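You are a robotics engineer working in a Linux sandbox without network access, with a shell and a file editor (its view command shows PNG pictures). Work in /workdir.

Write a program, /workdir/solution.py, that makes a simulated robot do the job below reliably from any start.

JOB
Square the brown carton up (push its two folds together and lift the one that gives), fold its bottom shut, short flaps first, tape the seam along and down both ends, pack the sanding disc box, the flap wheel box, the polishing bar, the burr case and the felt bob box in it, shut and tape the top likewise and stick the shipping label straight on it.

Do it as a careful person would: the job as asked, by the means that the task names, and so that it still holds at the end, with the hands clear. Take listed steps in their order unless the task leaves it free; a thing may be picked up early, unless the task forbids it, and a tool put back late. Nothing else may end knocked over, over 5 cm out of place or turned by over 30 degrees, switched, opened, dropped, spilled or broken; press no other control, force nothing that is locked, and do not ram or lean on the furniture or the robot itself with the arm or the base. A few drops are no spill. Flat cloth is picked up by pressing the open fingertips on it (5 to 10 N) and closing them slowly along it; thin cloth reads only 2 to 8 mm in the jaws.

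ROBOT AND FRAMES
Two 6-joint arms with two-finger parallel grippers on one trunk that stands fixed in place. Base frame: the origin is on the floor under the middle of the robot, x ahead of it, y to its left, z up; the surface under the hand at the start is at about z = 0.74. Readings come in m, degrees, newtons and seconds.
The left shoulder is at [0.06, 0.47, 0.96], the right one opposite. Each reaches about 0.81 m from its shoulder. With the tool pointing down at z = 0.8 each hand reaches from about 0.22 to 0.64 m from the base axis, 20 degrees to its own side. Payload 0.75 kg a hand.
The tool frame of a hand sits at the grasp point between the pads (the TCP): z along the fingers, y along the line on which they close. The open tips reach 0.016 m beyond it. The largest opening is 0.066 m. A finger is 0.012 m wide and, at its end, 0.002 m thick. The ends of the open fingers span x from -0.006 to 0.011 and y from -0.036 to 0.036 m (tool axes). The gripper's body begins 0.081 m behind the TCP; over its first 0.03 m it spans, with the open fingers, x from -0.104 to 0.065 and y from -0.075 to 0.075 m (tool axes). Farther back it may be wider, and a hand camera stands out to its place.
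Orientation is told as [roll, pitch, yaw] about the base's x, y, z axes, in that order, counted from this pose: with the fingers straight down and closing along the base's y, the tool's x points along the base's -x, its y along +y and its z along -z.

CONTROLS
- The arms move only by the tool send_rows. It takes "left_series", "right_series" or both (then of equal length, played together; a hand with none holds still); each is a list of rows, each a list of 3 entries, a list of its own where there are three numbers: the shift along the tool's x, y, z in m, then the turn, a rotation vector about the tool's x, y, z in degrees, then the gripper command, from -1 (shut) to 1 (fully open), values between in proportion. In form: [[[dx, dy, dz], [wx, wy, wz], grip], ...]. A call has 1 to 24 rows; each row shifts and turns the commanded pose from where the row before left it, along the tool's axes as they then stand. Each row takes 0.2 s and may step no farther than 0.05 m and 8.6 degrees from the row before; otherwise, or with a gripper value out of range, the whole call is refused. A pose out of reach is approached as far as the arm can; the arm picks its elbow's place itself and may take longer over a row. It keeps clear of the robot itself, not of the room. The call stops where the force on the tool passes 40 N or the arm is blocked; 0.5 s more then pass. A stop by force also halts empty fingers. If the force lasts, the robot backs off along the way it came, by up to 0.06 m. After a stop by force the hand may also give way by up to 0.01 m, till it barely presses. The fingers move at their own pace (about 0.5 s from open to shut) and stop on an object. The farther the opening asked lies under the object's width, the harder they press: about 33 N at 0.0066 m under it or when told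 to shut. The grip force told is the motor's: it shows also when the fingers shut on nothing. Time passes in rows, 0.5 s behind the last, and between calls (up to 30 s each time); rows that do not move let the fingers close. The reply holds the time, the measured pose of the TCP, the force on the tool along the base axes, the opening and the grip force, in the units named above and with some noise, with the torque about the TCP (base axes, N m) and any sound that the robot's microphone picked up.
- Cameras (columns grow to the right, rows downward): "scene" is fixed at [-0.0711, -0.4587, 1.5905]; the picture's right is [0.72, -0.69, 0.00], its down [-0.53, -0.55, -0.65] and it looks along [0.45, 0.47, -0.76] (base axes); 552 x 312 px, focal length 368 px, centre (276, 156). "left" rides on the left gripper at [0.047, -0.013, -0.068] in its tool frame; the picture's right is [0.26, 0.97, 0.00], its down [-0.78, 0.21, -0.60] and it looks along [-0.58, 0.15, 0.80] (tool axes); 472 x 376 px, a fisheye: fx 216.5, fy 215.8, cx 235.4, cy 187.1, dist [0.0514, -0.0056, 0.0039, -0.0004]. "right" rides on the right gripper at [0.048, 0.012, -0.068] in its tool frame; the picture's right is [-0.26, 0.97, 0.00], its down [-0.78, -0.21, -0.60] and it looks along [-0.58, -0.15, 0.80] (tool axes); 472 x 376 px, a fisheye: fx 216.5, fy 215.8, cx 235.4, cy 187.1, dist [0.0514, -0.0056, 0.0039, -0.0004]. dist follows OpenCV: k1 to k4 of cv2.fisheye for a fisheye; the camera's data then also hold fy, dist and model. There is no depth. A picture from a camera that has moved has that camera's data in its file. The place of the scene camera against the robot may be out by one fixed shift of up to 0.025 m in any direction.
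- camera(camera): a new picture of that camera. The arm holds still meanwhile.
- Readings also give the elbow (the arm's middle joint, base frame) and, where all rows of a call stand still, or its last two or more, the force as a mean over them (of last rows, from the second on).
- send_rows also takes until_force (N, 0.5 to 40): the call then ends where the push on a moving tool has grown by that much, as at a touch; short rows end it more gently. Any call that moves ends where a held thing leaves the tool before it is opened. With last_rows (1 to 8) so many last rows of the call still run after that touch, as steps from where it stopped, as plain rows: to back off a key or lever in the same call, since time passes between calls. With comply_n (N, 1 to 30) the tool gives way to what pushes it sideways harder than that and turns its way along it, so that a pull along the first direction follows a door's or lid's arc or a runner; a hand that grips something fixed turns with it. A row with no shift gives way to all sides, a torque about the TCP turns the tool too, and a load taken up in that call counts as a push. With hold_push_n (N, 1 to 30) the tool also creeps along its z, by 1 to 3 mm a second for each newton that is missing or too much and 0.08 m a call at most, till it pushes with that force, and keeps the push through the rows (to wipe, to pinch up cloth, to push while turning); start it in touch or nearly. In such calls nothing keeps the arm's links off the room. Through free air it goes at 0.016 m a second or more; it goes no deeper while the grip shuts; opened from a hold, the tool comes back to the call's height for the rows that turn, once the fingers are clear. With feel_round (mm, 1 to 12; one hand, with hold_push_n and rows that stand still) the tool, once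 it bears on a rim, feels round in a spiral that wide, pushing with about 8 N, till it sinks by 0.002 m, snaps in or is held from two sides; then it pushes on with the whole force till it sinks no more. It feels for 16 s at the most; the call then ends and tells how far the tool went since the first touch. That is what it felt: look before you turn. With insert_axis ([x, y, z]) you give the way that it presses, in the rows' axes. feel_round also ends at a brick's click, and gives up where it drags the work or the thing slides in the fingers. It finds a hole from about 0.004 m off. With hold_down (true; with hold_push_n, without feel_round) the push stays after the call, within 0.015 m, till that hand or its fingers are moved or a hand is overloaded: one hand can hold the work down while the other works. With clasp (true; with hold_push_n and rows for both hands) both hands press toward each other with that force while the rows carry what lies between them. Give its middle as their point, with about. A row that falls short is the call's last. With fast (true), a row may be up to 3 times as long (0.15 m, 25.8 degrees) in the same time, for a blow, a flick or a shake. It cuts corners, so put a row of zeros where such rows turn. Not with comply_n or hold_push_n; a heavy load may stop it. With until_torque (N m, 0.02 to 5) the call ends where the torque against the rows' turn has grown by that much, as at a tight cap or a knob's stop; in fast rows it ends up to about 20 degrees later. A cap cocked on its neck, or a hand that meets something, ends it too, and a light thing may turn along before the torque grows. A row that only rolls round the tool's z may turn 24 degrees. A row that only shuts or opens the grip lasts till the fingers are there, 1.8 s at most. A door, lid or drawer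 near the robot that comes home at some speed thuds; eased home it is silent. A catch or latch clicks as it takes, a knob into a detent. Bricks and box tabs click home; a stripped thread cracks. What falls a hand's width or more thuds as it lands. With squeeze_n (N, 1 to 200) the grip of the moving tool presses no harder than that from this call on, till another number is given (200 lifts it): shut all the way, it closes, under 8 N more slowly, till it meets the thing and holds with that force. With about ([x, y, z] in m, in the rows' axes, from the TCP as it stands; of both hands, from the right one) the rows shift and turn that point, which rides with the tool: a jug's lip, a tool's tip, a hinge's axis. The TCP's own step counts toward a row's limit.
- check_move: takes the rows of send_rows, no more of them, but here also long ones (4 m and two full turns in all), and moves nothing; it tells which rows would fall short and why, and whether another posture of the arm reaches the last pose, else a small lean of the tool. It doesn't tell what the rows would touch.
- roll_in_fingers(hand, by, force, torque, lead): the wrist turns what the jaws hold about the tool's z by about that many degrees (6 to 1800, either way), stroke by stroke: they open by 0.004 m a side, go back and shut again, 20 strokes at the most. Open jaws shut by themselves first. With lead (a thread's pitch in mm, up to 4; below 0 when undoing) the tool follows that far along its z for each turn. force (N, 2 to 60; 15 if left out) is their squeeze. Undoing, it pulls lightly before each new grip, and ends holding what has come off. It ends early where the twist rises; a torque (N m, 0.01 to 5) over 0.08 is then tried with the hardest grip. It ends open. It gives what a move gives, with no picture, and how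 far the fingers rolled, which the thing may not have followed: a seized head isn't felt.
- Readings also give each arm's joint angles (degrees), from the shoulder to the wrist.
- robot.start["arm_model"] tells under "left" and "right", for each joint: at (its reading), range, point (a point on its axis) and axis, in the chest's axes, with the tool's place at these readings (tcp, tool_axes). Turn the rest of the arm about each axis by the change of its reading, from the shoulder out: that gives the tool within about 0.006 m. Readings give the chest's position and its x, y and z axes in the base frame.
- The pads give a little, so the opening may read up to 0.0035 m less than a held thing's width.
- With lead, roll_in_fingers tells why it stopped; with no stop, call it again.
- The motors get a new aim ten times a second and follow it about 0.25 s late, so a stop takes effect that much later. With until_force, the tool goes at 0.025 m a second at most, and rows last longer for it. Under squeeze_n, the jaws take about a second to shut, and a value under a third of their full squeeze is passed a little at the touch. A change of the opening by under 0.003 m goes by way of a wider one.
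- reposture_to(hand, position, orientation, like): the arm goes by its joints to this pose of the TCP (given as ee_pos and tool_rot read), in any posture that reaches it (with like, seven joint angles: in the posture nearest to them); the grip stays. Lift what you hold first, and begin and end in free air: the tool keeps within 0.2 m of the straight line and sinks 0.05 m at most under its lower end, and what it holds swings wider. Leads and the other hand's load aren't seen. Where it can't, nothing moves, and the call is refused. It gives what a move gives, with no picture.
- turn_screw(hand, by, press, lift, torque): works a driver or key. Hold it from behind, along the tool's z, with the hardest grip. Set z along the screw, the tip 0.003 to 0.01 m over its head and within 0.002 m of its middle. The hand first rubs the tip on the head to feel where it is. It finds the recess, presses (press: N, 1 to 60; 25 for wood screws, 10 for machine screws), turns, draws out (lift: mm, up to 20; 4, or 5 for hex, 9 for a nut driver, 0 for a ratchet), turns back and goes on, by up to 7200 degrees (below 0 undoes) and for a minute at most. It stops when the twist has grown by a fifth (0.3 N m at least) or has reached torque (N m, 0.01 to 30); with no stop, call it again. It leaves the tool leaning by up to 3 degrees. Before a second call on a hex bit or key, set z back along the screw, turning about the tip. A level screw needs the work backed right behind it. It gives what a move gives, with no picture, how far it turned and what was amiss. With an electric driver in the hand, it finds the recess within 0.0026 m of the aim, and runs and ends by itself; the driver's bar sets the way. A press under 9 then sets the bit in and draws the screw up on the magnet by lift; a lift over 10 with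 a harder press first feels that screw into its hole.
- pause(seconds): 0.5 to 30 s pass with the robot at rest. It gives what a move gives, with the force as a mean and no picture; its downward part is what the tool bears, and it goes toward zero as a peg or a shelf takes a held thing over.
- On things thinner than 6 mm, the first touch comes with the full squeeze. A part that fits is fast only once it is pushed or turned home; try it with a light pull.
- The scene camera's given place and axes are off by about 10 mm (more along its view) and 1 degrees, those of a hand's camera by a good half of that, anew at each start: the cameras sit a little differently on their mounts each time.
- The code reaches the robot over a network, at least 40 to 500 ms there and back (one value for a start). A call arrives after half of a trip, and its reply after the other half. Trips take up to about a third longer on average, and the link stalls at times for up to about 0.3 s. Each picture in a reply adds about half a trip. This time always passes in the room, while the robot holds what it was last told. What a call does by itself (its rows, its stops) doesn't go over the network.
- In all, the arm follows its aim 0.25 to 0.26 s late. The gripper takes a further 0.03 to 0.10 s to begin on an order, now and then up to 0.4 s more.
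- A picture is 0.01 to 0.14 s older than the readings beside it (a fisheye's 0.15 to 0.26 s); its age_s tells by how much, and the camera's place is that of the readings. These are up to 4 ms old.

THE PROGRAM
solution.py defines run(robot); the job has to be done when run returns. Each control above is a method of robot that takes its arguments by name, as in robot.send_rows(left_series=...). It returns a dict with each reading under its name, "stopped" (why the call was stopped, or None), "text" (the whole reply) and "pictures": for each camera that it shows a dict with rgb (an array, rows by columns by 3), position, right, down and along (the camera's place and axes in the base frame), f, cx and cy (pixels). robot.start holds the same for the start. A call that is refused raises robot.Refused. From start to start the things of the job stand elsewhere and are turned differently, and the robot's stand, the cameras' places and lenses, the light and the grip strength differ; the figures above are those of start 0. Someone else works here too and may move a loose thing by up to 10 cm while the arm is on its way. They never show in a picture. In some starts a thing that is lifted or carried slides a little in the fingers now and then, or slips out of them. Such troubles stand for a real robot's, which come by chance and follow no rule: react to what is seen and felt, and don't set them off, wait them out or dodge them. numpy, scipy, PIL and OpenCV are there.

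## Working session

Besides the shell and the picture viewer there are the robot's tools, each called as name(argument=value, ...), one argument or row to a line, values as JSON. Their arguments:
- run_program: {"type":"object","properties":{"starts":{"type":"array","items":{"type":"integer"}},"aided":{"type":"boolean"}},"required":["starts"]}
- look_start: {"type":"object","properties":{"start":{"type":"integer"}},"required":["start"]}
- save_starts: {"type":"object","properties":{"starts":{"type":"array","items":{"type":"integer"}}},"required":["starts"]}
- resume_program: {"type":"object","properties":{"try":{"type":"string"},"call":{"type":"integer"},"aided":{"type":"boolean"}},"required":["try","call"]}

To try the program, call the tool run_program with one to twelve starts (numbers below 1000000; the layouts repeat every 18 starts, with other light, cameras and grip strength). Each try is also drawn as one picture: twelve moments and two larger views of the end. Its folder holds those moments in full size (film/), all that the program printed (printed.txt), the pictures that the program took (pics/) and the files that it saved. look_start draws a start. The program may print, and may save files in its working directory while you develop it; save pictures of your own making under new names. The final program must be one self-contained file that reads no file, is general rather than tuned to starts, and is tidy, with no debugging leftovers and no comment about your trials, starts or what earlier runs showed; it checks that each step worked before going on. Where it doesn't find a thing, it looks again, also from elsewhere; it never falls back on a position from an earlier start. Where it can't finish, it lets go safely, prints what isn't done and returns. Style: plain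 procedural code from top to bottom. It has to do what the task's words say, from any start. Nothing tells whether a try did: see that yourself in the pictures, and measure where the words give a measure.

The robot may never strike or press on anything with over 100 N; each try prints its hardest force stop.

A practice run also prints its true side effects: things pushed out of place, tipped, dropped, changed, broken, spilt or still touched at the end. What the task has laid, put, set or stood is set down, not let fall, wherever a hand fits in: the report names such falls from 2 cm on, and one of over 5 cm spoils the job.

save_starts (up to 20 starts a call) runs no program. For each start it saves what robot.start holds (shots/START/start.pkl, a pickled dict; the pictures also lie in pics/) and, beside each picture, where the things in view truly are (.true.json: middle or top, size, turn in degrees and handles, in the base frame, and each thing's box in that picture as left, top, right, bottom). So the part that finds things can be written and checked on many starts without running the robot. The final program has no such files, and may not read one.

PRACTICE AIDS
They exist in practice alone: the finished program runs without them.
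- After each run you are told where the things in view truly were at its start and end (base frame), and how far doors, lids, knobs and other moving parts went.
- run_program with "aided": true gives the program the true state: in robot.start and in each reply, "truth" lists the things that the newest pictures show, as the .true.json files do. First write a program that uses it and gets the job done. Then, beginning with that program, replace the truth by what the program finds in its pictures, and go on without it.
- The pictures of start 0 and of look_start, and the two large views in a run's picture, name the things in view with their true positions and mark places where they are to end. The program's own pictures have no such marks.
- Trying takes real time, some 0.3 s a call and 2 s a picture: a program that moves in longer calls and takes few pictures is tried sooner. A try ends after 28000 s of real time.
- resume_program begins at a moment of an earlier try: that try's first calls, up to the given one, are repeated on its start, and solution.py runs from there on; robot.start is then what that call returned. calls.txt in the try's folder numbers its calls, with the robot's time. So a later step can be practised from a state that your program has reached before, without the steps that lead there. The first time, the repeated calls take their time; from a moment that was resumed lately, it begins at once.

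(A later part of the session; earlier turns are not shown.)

```bash
cd /workdir && ls dev runs | head -120
```

```text
dev:
a1.py
a2.py
a3.py
a4.py
a5.py
a6.py
a7.py
a8.py
a9.py
cal13.pkl
e1.py
e10.py
e11.py
e12.py
e13.py
e14.py
e15.py
e16.py
e2.py
e3.py
e4.py
e5.py
e6.py
e7.py
e8.py
e9.py
lib0.py
lib1.py
lib2.py
map.py
plot.py
s1.py
vis0.py

runs:
002_start1
003_start6
004_start13
005_start13
006_start13
007_start13
008_start13
009_start13
010_start13
011_start13
012_start13
013_start13
014_start13
015_start13
016_start13
017_start13
018_start13
019_start13
020_start13
021_start13
022_start13
023_start13
024_start13
025_start13
026_start13
027_start13
028_start0
028_start1
028_start13
028_start2
028_start3
028_start6
029_start13
030_start13
031_start13
032_start13
033_start13
034_start13
035_start13
036_start13
```

```bash
cd /workdir && cat dev/lib1.py dev/lib2.py
```

```text
import math, pickle, time
import numpy as np, cv2
from scipy.spatial.transform import Rotation as Rot
np.set_printoptions(precision=4, suppress=True, linewidth=200)
DOWN = np.diag([-1.0, 1.0, -1.0])
SH = {'left': np.array([0.06, 0.47, 0.96]), 'right': np.array([0.06, -0.47, 0.96])}
EX, EY, UP = np.eye(3)
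def V(*a): return np.array(a, float)
def unit(v): v = np.asarray(v, float); return v / np.linalg.norm(v)
def rot(axis, deg): return Rot.from_rotvec(unit(axis) * math.radians(deg)).as_matrix()
def dirn(az, el=0): return rot(UP, az) @ rot(EY, -el) @ EX
def frame(z, x=None, y=None):
    z = unit(z)
    if y is not None:
        y = unit(np.asarray(y, float) - z * np.dot(y, z)); x = np.cross(y, z)
    else:
        x = unit(np.asarray(x, float) - z * np.dot(x, z)); y = np.cross(z, x)
    return np.column_stack([x, y, z])
SIGN = {'left': V(-1, 1, 1, -1, 1, -1), 'right': np.ones(6)}
QLO = V(-170, -100, 20, -172, -102, -172); QHI = V(170, 68, 172, 172, 123, 172)
class S:
    dq = {'left': V(-0.34, -0.4, -0.11, -1.32, 1.37, -4.6), 'right': V(-0.65, -0.56, -0.67, 3.13, -0.32, -2.3)}
    base = {'left': V(8.6, 1.8, -0.3) / 1e3, 'right': V(-2.1, -5.5, -7.7) / 1e3}
def fk0(h, q):
    A = rot(UP, q[0]); e = SH[h] + A @ rot(EY, q[1] + 11.23) @ UP * 0.3059; F = A @ rot(EY, q[1] + q[2]); w = e + F[:, 2] * 0.3
    R = F @ rot(UP, q[3]) @ rot(EY, q[4]) @ rot(UP, q[5]); return w + R[:, 2] * 0.1997, R
def fk(h, q):
    p, R = fk0(h, q + S.dq[h]); return p + S.base[h], R
def ik0(h, p, R):
    w = p - 0.1997 * R[:, 2] - SH[h]
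    az = math.atan2(w[1], w[0]); d = np.linalg.norm(w); a, b = 0.3059, 0.3
    if d > a + b: return []
    bend = math.acos((d * d - a * a - b * b) / (2 * a * b))
    up = math.atan2(math.hypot(w[0], w[1]), w[2]) - math.atan2(b * math.sin(bend), a + b * math.cos(bend))
    F = rot(UP, math.degrees(az)) @ rot(EY, math.degrees(up + bend))
    e = Rot.from_matrix(F.T @ R).as_euler('ZYZ', degrees=True)
    arm = [math.degrees(az), math.degrees(up) - 11.23, math.degrees(bend) + 11.23]
    return [np.r_[arm, e], np.r_[arm, (V(e[0] + 180, -e[1], e[2] + 180) + 180) % 360 - 180]]
def ik(h, p, R, near=None, branch=None):
    near = S.q[h] if near is None else near
    qs = [q - S.dq[h] for q in ik0(h, V(*p) - S.base[h], R)]
    if not qs: raise RuntimeError('out of reach %s %s' % (h, p))
    q = qs[branch] if branch is not None else min(qs, key=lambda q: np.abs((q - near + 180) % 360 - 180).sum())
    if (q < QLO).any() or (q > QHI).any(): raise RuntimeError('limit %s %s %s' % (h, p, q))
    return q
def read_q(h, r=None):
    r = r or S.last
    q = np.delete(r[h + '_joint angles'], 2) * SIGN[h]
    return q
def pose(h): return fk(h, read_q(h))
LAG = {'left': V(0.2, 0.85, 0.45, 0.1, 0.1, 0.1), 'right': V(0.2, 1.2, 0.55, 0.1, 0.1, 0.1)}
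def slack(h, q):
    p, R = fk0(h, q); a = (p - 0.1 * R[:, 2] - SH[h]) @ dirn(q[0]); b = a - 0.3059 * math.sin(math.radians(q[1] + 11.23))
    x = {'left': [1.01, 0.51, -3.02, -1.08, 0.63, 0.17], 'right': [1.09, 0.42, -1.64, -1.74, 0.72, 0.35]}[h]
    return S.dir[h] * V(0.18, x[0] + 1.7 * (a - 0.4), x[1] + 0.5 * (b - 0.3), 0.12, 0.2, 0.08) + V(0, x[2] * a + x[4], x[3] * b + x[5], 0, 0, 0)
def init(robot):
    S.robot = robot; S.last = robot.start; S.log = []; S.truth = {}
    if 'left_ee_pos' not in S.last: S.last = robot.pause(seconds=0.5)
    S.q = {h: read_q(h) for h in SH}; S.u = dict(S.q); S.dir = {h: np.zeros(6) for h in SH}
    S.grip = {h: 1.0 if S.last[h + '_grip_width'] > 0.06 else -1.0 for h in SH}
    S.push = {h: np.zeros(3) for h in SH}
    S.at = {h: np.zeros(3) for h in SH}; S.load = {h: np.zeros(4) for h in SH}; S.gun = {}
    if 'RESUME' in globals():
        for k, v in RESUME.items(): setattr(S, k, {h: np.array(a) for h, a in v.items()})
def rows_for(h, us):
    p, R = fk0(h, S.u[h]); out = []
    for q in us:
        n, N = fk0(h, q)
        out.append([(R.T @ (n - p)).tolist(), Rot.from_matrix(R.T @ N).as_rotvec(degrees=True).tolist(), float(S.grip[h])])
        p, R = n, N
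    return out
def line(a, b, n):
    w = Rot.from_matrix(a[1].T @ b[1]).as_rotvec()
    return [(a[0] + (b[0] - a[0]) * t, a[1] @ Rot.from_rotvec(w * t).as_matrix()) for t in np.arange(1, n + 1) / n]
def nsteps(a, b, step, turn=8.0):
    return max(1, math.ceil(np.linalg.norm(b[0] - a[0]) / step), math.ceil(np.degrees(Rot.from_matrix(a[1].T @ b[1]).magnitude()) / turn))
STIFF = V(160, 140, 180, 45, 100, 15)
def lean1(h, q, F, at):
    if not F.any(): return np.zeros(6)
    P = np.array([p + R @ at for p, R in (fk0(h, q + d) for d in np.eye(7, 6) * 0.01)])
    return np.degrees((P[:6] - P[6]) / math.radians(0.01) @ F / STIFF)
def lean(h, q, F): return lean1(h, q, F, S.at[h]) + lean1(h, q, UP * S.load[h][3], S.load[h][:3])
def playq(paths, push={}, **kw):
    us = {h: [S.u[h]] for h in paths}
    F0 = dict(S.push); S.push.update({h: V(*f) for h, f in push.items()})
    for k in range(max(len(p) for p in paths.values())):
        aim = {}
        for h, p in paths.items():
            S.dir[h] = np.clip(S.dir[h] + (p[k] - S.q[h]) / 0.15, -1, 1); S.q[h] = p[k]
            aim[h] = p[k] + slack(h, p[k]) + lean(h, p[k], F0[h] + (S.push[h] - F0[h]) * (k + 1) / len(p))
        n = max(nsteps(fk0(h, us[h][-1]), fk0(h, aim[h]), 0.049, 8.4) for h in paths)
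        for h in paths: us[h] += list(np.linspace(us[h][-1], aim[h], n + 1)[1:])
    for i in range(1, len(next(iter(us.values()))), 24):
        args = {h + '_series': rows_for(h, p[i:i + 24]) for h, p in us.items()}
        S.last = r = S.robot.send_rows(**args, **kw)
        for h, p in us.items(): S.u[h] = p[i:i + 24][-1]
        S.log.append(('rows', {h: list(p[i - 1:i + 24]) for h, p in us.items()}, dict(r, state={k: {h: np.array(a).tolist() for h, a in getattr(S, k).items()} for k in ('q', 'u', 'dir', 'grip', 'push', 'at', 'load', 'gun')})))
        extra = [l for l in r['text'].split('\n') if not l.startswith(('t:', 'left_', 'right_', 'chest', 'left joints', 'right joints', 'stops so far'))]
        if extra: print('   >>', r['t'], extra)
        if 'out of reach' in r['text']: raise RuntimeError('short')
        if r['stopped']:
            for h in SH: S.q[h] = S.u[h] = read_q(h); S.dir[h] = np.zeros(6); S.push[h] = np.zeros(3)
            return r
    return r
_out = open('out.txt', 'w')
_print = print
def print(*a, **k): _print(*a, file=_out, flush=True, **k)
def solve(h, poses):
    q = S.q[h]; out = []
    for p, R in poses:
        q = ik(h, p, R, q); out.append(q)
    return out
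def play(paths, **kw): return playq({h: solve(h, p) for h, p in paths.items()}, **kw)
def cmd(h): return fk(h, S.q[h])
def move(step=0.03, turn=8.0, **kw):
    goals = {h: kw.pop(h) for h in SH if h in kw}
    goals = {h: (np.array(g[0], float) if g[0] is not None else cmd(h)[0], g[1] if g[1] is not None else cmd(h)[1]) for h, g in goals.items()}
    n = max(nsteps(cmd(h), g, step, turn) for h, g in goals.items())
    return play({h: line(cmd(h), g, n) for h, g in goals.items()}, **kw)
def shift(h, d, **kw): return move(**{h: (cmd(h)[0] + V(*d), None)}, **kw)
def jmove(step=0.045, **goals):
    goals = {h: g if len(g) == 6 else ik(h, g[0], g[1], branch=g[2] if len(g) > 2 else 0) for h, g in goals.items()}
    n = 1
    for h, g in goals.items():
        P = [fk0(h, q) for q in np.linspace(S.q[h], g, 21)]
        n = max([n] + [nsteps(a, b, step / 20, 8 / 20) for a, b in zip(P, P[1:])] + [math.ceil(np.abs(g - S.q[h]).max() / 12)])
    return playq({h: np.linspace(S.q[h], g, n + 1)[1:] for h, g in goals.items()})
def grip(n=1, **kw):
    g = {h: kw.pop(h) for h in SH if h in kw}
    S.grip.update(g); return playq({h: [S.q[h]] * n for h in g}, **kw)
def show(h, tag=''):
    r = S.last; p, R = pose(h); c = cmd(h)
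    print(tag, h[0], 't', r['t'], 'p', p, 'e', np.round((p - c[0]) * 1000, 1), 'r', np.round(Rot.from_matrix(R @ c[1].T).as_rotvec(degrees=True), 1), 'F', r.get(h + '_mean force', r[h + '_ft_force']), 'w', r[h + '_grip_width'], r[h + '_grasp_force'], 'q', np.round(read_q(h)).astype(int))
def snap(c, tag=''):
    r = S.robot.camera(camera=c); S.log.append((tag, c, r)); S.truth = {t['name']: t for t in r.get('truth', [])}; return r
def carton(tag=''):
    print(tag, ' '.join('%s=%.0f' % (''.join(w[0] for w in n.split()[2:]), t['now']) for n, t in sorted(S.truth.items()) if 'now' in t and abs(t['now']) > 1.5 and n[13:] not in ('back wall',)), [(t.get('centre', t.get('top')), t['yaw'], t.get('tilt')) for n, t in S.truth.items() if n in ('brown carton', 'brown carton inside')][:1])
def dump(): pickle.dump(S.log, open('log.pkl', 'wb'))
def run(robot):
    init(robot)
    try: main()
    except Exception:
        import traceback; print(traceback.format_exc())
    dump()
def tip(p, R, x=0.0, y=0.0): return V(*p) - R @ V(x, y, 0.016), R
def T(): S.truth = {t['name']: t for t in S.last['truth']}; return S.truth
def brief(tag=''):
    r = S.last; T()
    print(r['t'], *['%s e%s F%s' % (h[0], np.round((pose(h)[0] - cmd(h)[0]) * 1000).astype(int), np.round(r[h + '_ft_force']).astype(int)) for h in SH], end=' ')
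    carton(tag)
def sind(a): return math.sin(math.radians(a))
def cosd(a): return math.cos(math.radians(a))
def tbox():
    t = T(); S.seen = getattr(S, 'seen', {})
    if 'brown carton back wall' in t:
        w = t['brown carton back wall']; a = unit(w['axis']); d = V(*w['pivot']) - w['centre']; d = unit(d - a * (a @ d))
        u = rot(a, 0.91) @ d; n = np.cross(a, u); th = 180 - w['now']
        return V(*w['centre']) - 0.00175 * n - 0.075 * (cosd(th) * u + sind(th) * n), u, a, th
    w = t['brown carton']; u = dirn(w['yaw']); n = unit((V(*t['brown carton inside']['top']) - w['centre']) * [1, 1, 0])
    return V(*w['centre']) + 0.0767 * n, u, np.cross(u, n), 90
def look():
    snap('scene'); S.last = S.robot.pause(seconds=0.5)
def wait(s):
    S.last = S.robot.pause(seconds=s)
    if S.last.get('heard'): print('   wait heard', S.last['t'], S.last['heard'])
def pick(h, poses):
    best = None; errs = []
    for b in (0, 1):
        try:
            q0 = q = ik(h, *poses[0], branch=b); Q = [q]
            for A, B in zip(poses, poses[1:]):
                for p, R in line(A, B, nsteps(A, B, 0.03)): q = ik(h, p, R, q); Q.append(q)
        except RuntimeError as e:
            errs.append(str(e)); continue
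        if len(Q) > 1 and np.abs(np.diff(Q, axis=0)).max() > 90: errs.append('wrap'); continue
        cost = b
        if best is None or cost < best[0]: best = cost, q0, np.min(Q, 0), np.max(Q, 0)
    if best is None: raise RuntimeError(errs)
    if 'MOCK' in globals(): print('pick', h, S.q[h].round(), best[1].round(), best[2].round(), best[3].round())
    return best[1]
def grid(xs, ys, zs): return [(x, y, z) for x in xs for y in ys for z in zs]
HAND = np.array(grid([-4, 8], [-35, 0, 35], [16]) + grid([-20, 18], [-50, 50], [-25]) + grid([-35, 15], [-75, -25, 25, 75], [-77, -105])
                + grid([-104, -70], [-21, 21], [-83, -128]) + grid([60], [-28, 28], [-68, -90]) + grid([-35, 35], [-35, 35], [-140, -185, -230])) / 1000
S.box = None
S.carried = {h: np.zeros((0, 3)) for h in SH}
def spin(axis, deg):
    c, s = np.cos(np.radians(deg)), np.sin(np.radians(deg)); R = np.zeros(np.shape(deg) + (3, 3)); i, j = (axis + 1) % 3, (axis + 2) % 3
    R[..., axis, axis], R[..., i, i], R[..., j, j], R[..., j, i], R[..., i, j] = 1, c, c, s, -s
    return R
def body(h, Q):
    Q = np.atleast_2d(Q) + S.dq[h]; A = spin(2, Q[:, 0]); F = A @ spin(1, Q[:, 1] + Q[:, 2])
    elbow = SH[h] + S.base[h] + 0.3059 * (A @ spin(1, Q[:, 1] + 11.23))[:, :, 2]; wrist = elbow + 0.3 * F[:, :, 2]
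    R = F @ spin(2, Q[:, 3]) @ spin(1, Q[:, 4]) @ spin(2, Q[:, 5])
    hand = wrist[:, None] + (np.vstack([HAND, S.carried[h]]) + 0.1997 * UP) @ R.transpose(0, 2, 1)
    return np.concatenate([hand, np.linspace(wrist, elbow, 7, axis=1) - 0.03 * UP], axis=1)
def clearance(Q):
    B = {h: body(h, Q.get(h, S.q[h])) for h in SH}; P = np.concatenate([B[h] for h in Q], axis=1)
    d = [P[..., 2].min(1) - 0.82, np.maximum(0.63 - P[..., 0], P[..., 2] - 1.01).min(1), np.maximum(P[..., 0] - 0.2, P[..., 2] - 0.87).min(1)]
    a, b = B['left'], B['right']
    d.append(np.sqrt(((a * a).sum(2)[:, :, None] + (b * b).sum(2)[:, None] - 2 * a @ b.transpose(0, 2, 1)).min((1, 2))) - 0.04)
    if S.box is not None: d += [(np.abs((B[h] - S.box[0]) @ S.box[1]) - S.box[2]).max(2).min(1) for h in Q]
    return np.stack(d, 1)
def travel(**goals):
    hs = list(goals); a, b = np.array([S.q[h] for h in hs]), np.array([goals[h] for h in hs])
    def lack(way):
        Q = np.concatenate([np.linspace(p, q, 12) for p, q in zip([a] + way, way + [b])])
        c = clearance({h: Q[:, i] for i, h in enumerate(hs)})
        gone = np.r_[0, np.abs(np.diff(Q, axis=0)).max((1, 2)).cumsum()][:, None] * 0.0007
        return max(0, (np.minimum(0.02, np.minimum(c[0] + gone, c[-1] + gone[-1] - gone) - 0.004) - c).max())
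    rng = np.random.default_rng(0); best = lack([]), []
    for k in range(600):
        if best[0] == 0: break
        ts = [rng.uniform(0.2, 0.8)] if k % 2 else [rng.uniform(0, 0.3), rng.uniform(0.7, 1)]
        way = [np.clip(a + (b - a) * t + (rng.normal(size=a.shape) * [12, 10, 14, 8, 10, 5] - [0, 22, 0, 0, 0, 0]) * min(1.6, 0.4 + k / 100), [-120, -60, 30, -170, -100, -170], QHI) for t in ts]
        best = min(best, (lack(way), way), key=lambda w: w[0])
    if 'MOCK' in globals() or best[0] > 0: print('travel', len(best[1]), k, round(best[0], 3))
    paths = {h: [] for h in hs}
    for p, q in zip([a] + best[1], best[1] + [b]):
        n = max(jsteps(h, p[i], q[i]) for i, h in enumerate(hs))
        for i, h in enumerate(hs): paths[h] += list(np.linspace(p[i], q[i], n + 1)[1:])
    return playq(paths)
def jsteps(h, p, q, step=0.045):
    P = [fk0(h, k) for k in np.linspace(p, q, 11)]
    return max([nsteps(a, b, step / 10, 8 / 10) for a, b in zip(P, P[1:])] + [math.ceil(np.abs(q - p).max() / 12)])
def approach(*stages): return travel(**{h: pick(h, [s[h] for s in stages if h in s]) for h in stages[0]})
SIDE = {'left': -1, 'right': 1}
def turn90(c, u, ext0, to, way=1, lift=0.0):
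    """ext0: (lo, hi) extents along v and UP about c."""
    v = np.cross(UP, u)
    def hands(c, psi, gap):
        out = {}
        for h, s in SIDE.items():
            lean_ = rot(-u, psi) @ UP
            R = frame(-s * u * cosd(42) - lean_ * sind(42), x=-lean_)
            out[h] = tip(c + s * u * (0.1135 + gap), R, -0.0035)
        return out
    S.grip.update(left=0.6, right=0.6); S.box = c, np.column_stack([u, v, UP]), V(0.114, max(np.abs(ext0[0])), ext0[1][1])
    approach(hands(c + UP * 0.10, -45 * way, 0.035), hands(c, -45 * way, 0), hands(c + UP * 0.07, 0, 0), hands(c + UP * 0.04, 45 * way, 0))
    move(**hands(c, -45 * way, 0.02)); 
    move(**hands(c, -45 * way, 0.0), step=0.005)
    move(**hands(c, -45 * way, -0.002), step=0.001, push={h: -s * u * 4 for h, s in SIDE.items()}); brief('clasp')
    corners = np.array([v * a + UP * b for a in ext0[0] for b in ext0[1]])
    path = []
    for k in np.linspace(0, 1, 16):
        low = (corners @ rot(-u, 90 * way * k).T)[:, 2].min()
        p = c + (to - c) * k; p[2] = c[2] + ext0[1][0] - low + 0.012
        path.append(hands(p, (90 * k - 45) * way, -0.002))
    play({h: [p[h] for p in path[:8]] for h in SH}); brief('half'); snap('scene')
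    play({h: [p[h] for p in path[8:]] for h in SH}); brief('turned'); print(tbox())
    p = p - UP * 0.013
    move(**hands(p, 45 * way, -0.002), step=0.004); brief('down')
    move(**hands(p, 45 * way, 0.005), step=0.002, push={h: 0 * u for h in SH})
    move(**hands(p + UP * 0.01, 45 * way, 0.035), step=0.01); brief('free'); print(tbox())
def azim(d): return math.degrees(math.atan2(d[1], d[0]))
def slide(c, yaw, to, yaw1, top):
    def hands(c, yaw, gap):
        out = {}; u = dirn(yaw)
        for h, s in SIDE.items():
            lean_ = rot(-u, -25 if s > 0 else 0) @ UP
            out[h] = tip(c + s * u * (0.1135 + gap), frame(-s * u * cosd(55) - lean_ * sind(55), x=-lean_), -0.0035)
        return out
    S.grip.update(left=0.6, right=0.6); S.box = c, rot(UP, yaw), V(0.114, 0.079, top)
    approach(hands(c + UP * 0.05, yaw, 0.035), hands(c, yaw, 0), hands(to, yaw1, 0))
    move(**hands(c, yaw, 0.02)); move(**hands(c, yaw, 0.0), step=0.005)
    move(**hands(c, yaw, -0.002), step=0.001, push={h: -s * dirn(yaw) * 4 for h, s in SIDE.items()})
    path = [hands(c + (to - c) * k + UP * 0.008, yaw + (yaw1 - yaw) * k, -0.002) for k in np.linspace(0, 1, 10)]
    play({h: [p[h] for p in path] for h in SH}, push={h: -s * dirn(yaw1) * 4 for h, s in SIDE.items()})
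    move(**hands(to, yaw1, -0.002), step=0.004)
    move(**hands(to, yaw1, 0.005), step=0.002, push={h: np.zeros(3) for h in SH})
    move(**hands(to + UP * 0.06, yaw1, 0.04), step=0.015); brief('slid'); S.box = to, rot(UP, yaw1), V(0.114, 0.079, top)
GRASP = V(-0.192, 0.0335, -0.006), frame(V(0, 0, -1), x=EX)
def held(p, G): return V(*p) + G @ S.gun.get('p', GRASP[0]), G @ S.gun.get('R', GRASP[1])
def gun_axes(s, lead): x = -UP * cosd(lead) - s * sind(lead); z = np.cross(UP, s); return np.column_stack([x, np.cross(z, x), z])
def lookat(h, target, frm):
    z = unit(V(*target) - frm); R = frame(z, x=-UP) @ rot(EY, 36)
    return V(*frm) - R @ V(0.047, 0, -0.068), R
def gunt(tag='', use=False):
    g = T().get('red tape gun'); p, R = pose('right')
    if 'MOCK' in globals(): c, d = V(0.043, -0.017, 0.032), V(0.093 * cosd(47), -0.017, 0.093 * sind(47))
    elif not g: return
    else: c = R.T @ (g['centre'] - p); d = R.T @ (V(*g['centre']) - g['handles'][0])
    tilt = math.degrees(math.atan2(d[2], d[0])); M = frame(V(sind(tilt), 0, -cosd(tilt)), y=-EY); t = V(-0.143, 0.0505, 0) - M @ c
    if use: S.gun = dict(p=t, R=M); S.at['right'] = -M.T @ t; S.load['right'] = np.r_[M.T @ (V(-0.12, 0.05, 0) - t), 4.5]
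    if 'MOCK' not in globals(): print(S.last['t'], tag, 'tilt %.1f swing %.1f' % (tilt, math.degrees(math.asin(unit(d)[1])) + 10.4), t.round(3), S.last['right_grip_width'], 'e', np.round((p - cmd('right')[0]) * 1000), 'F', S.last['right_ft_force'])
```

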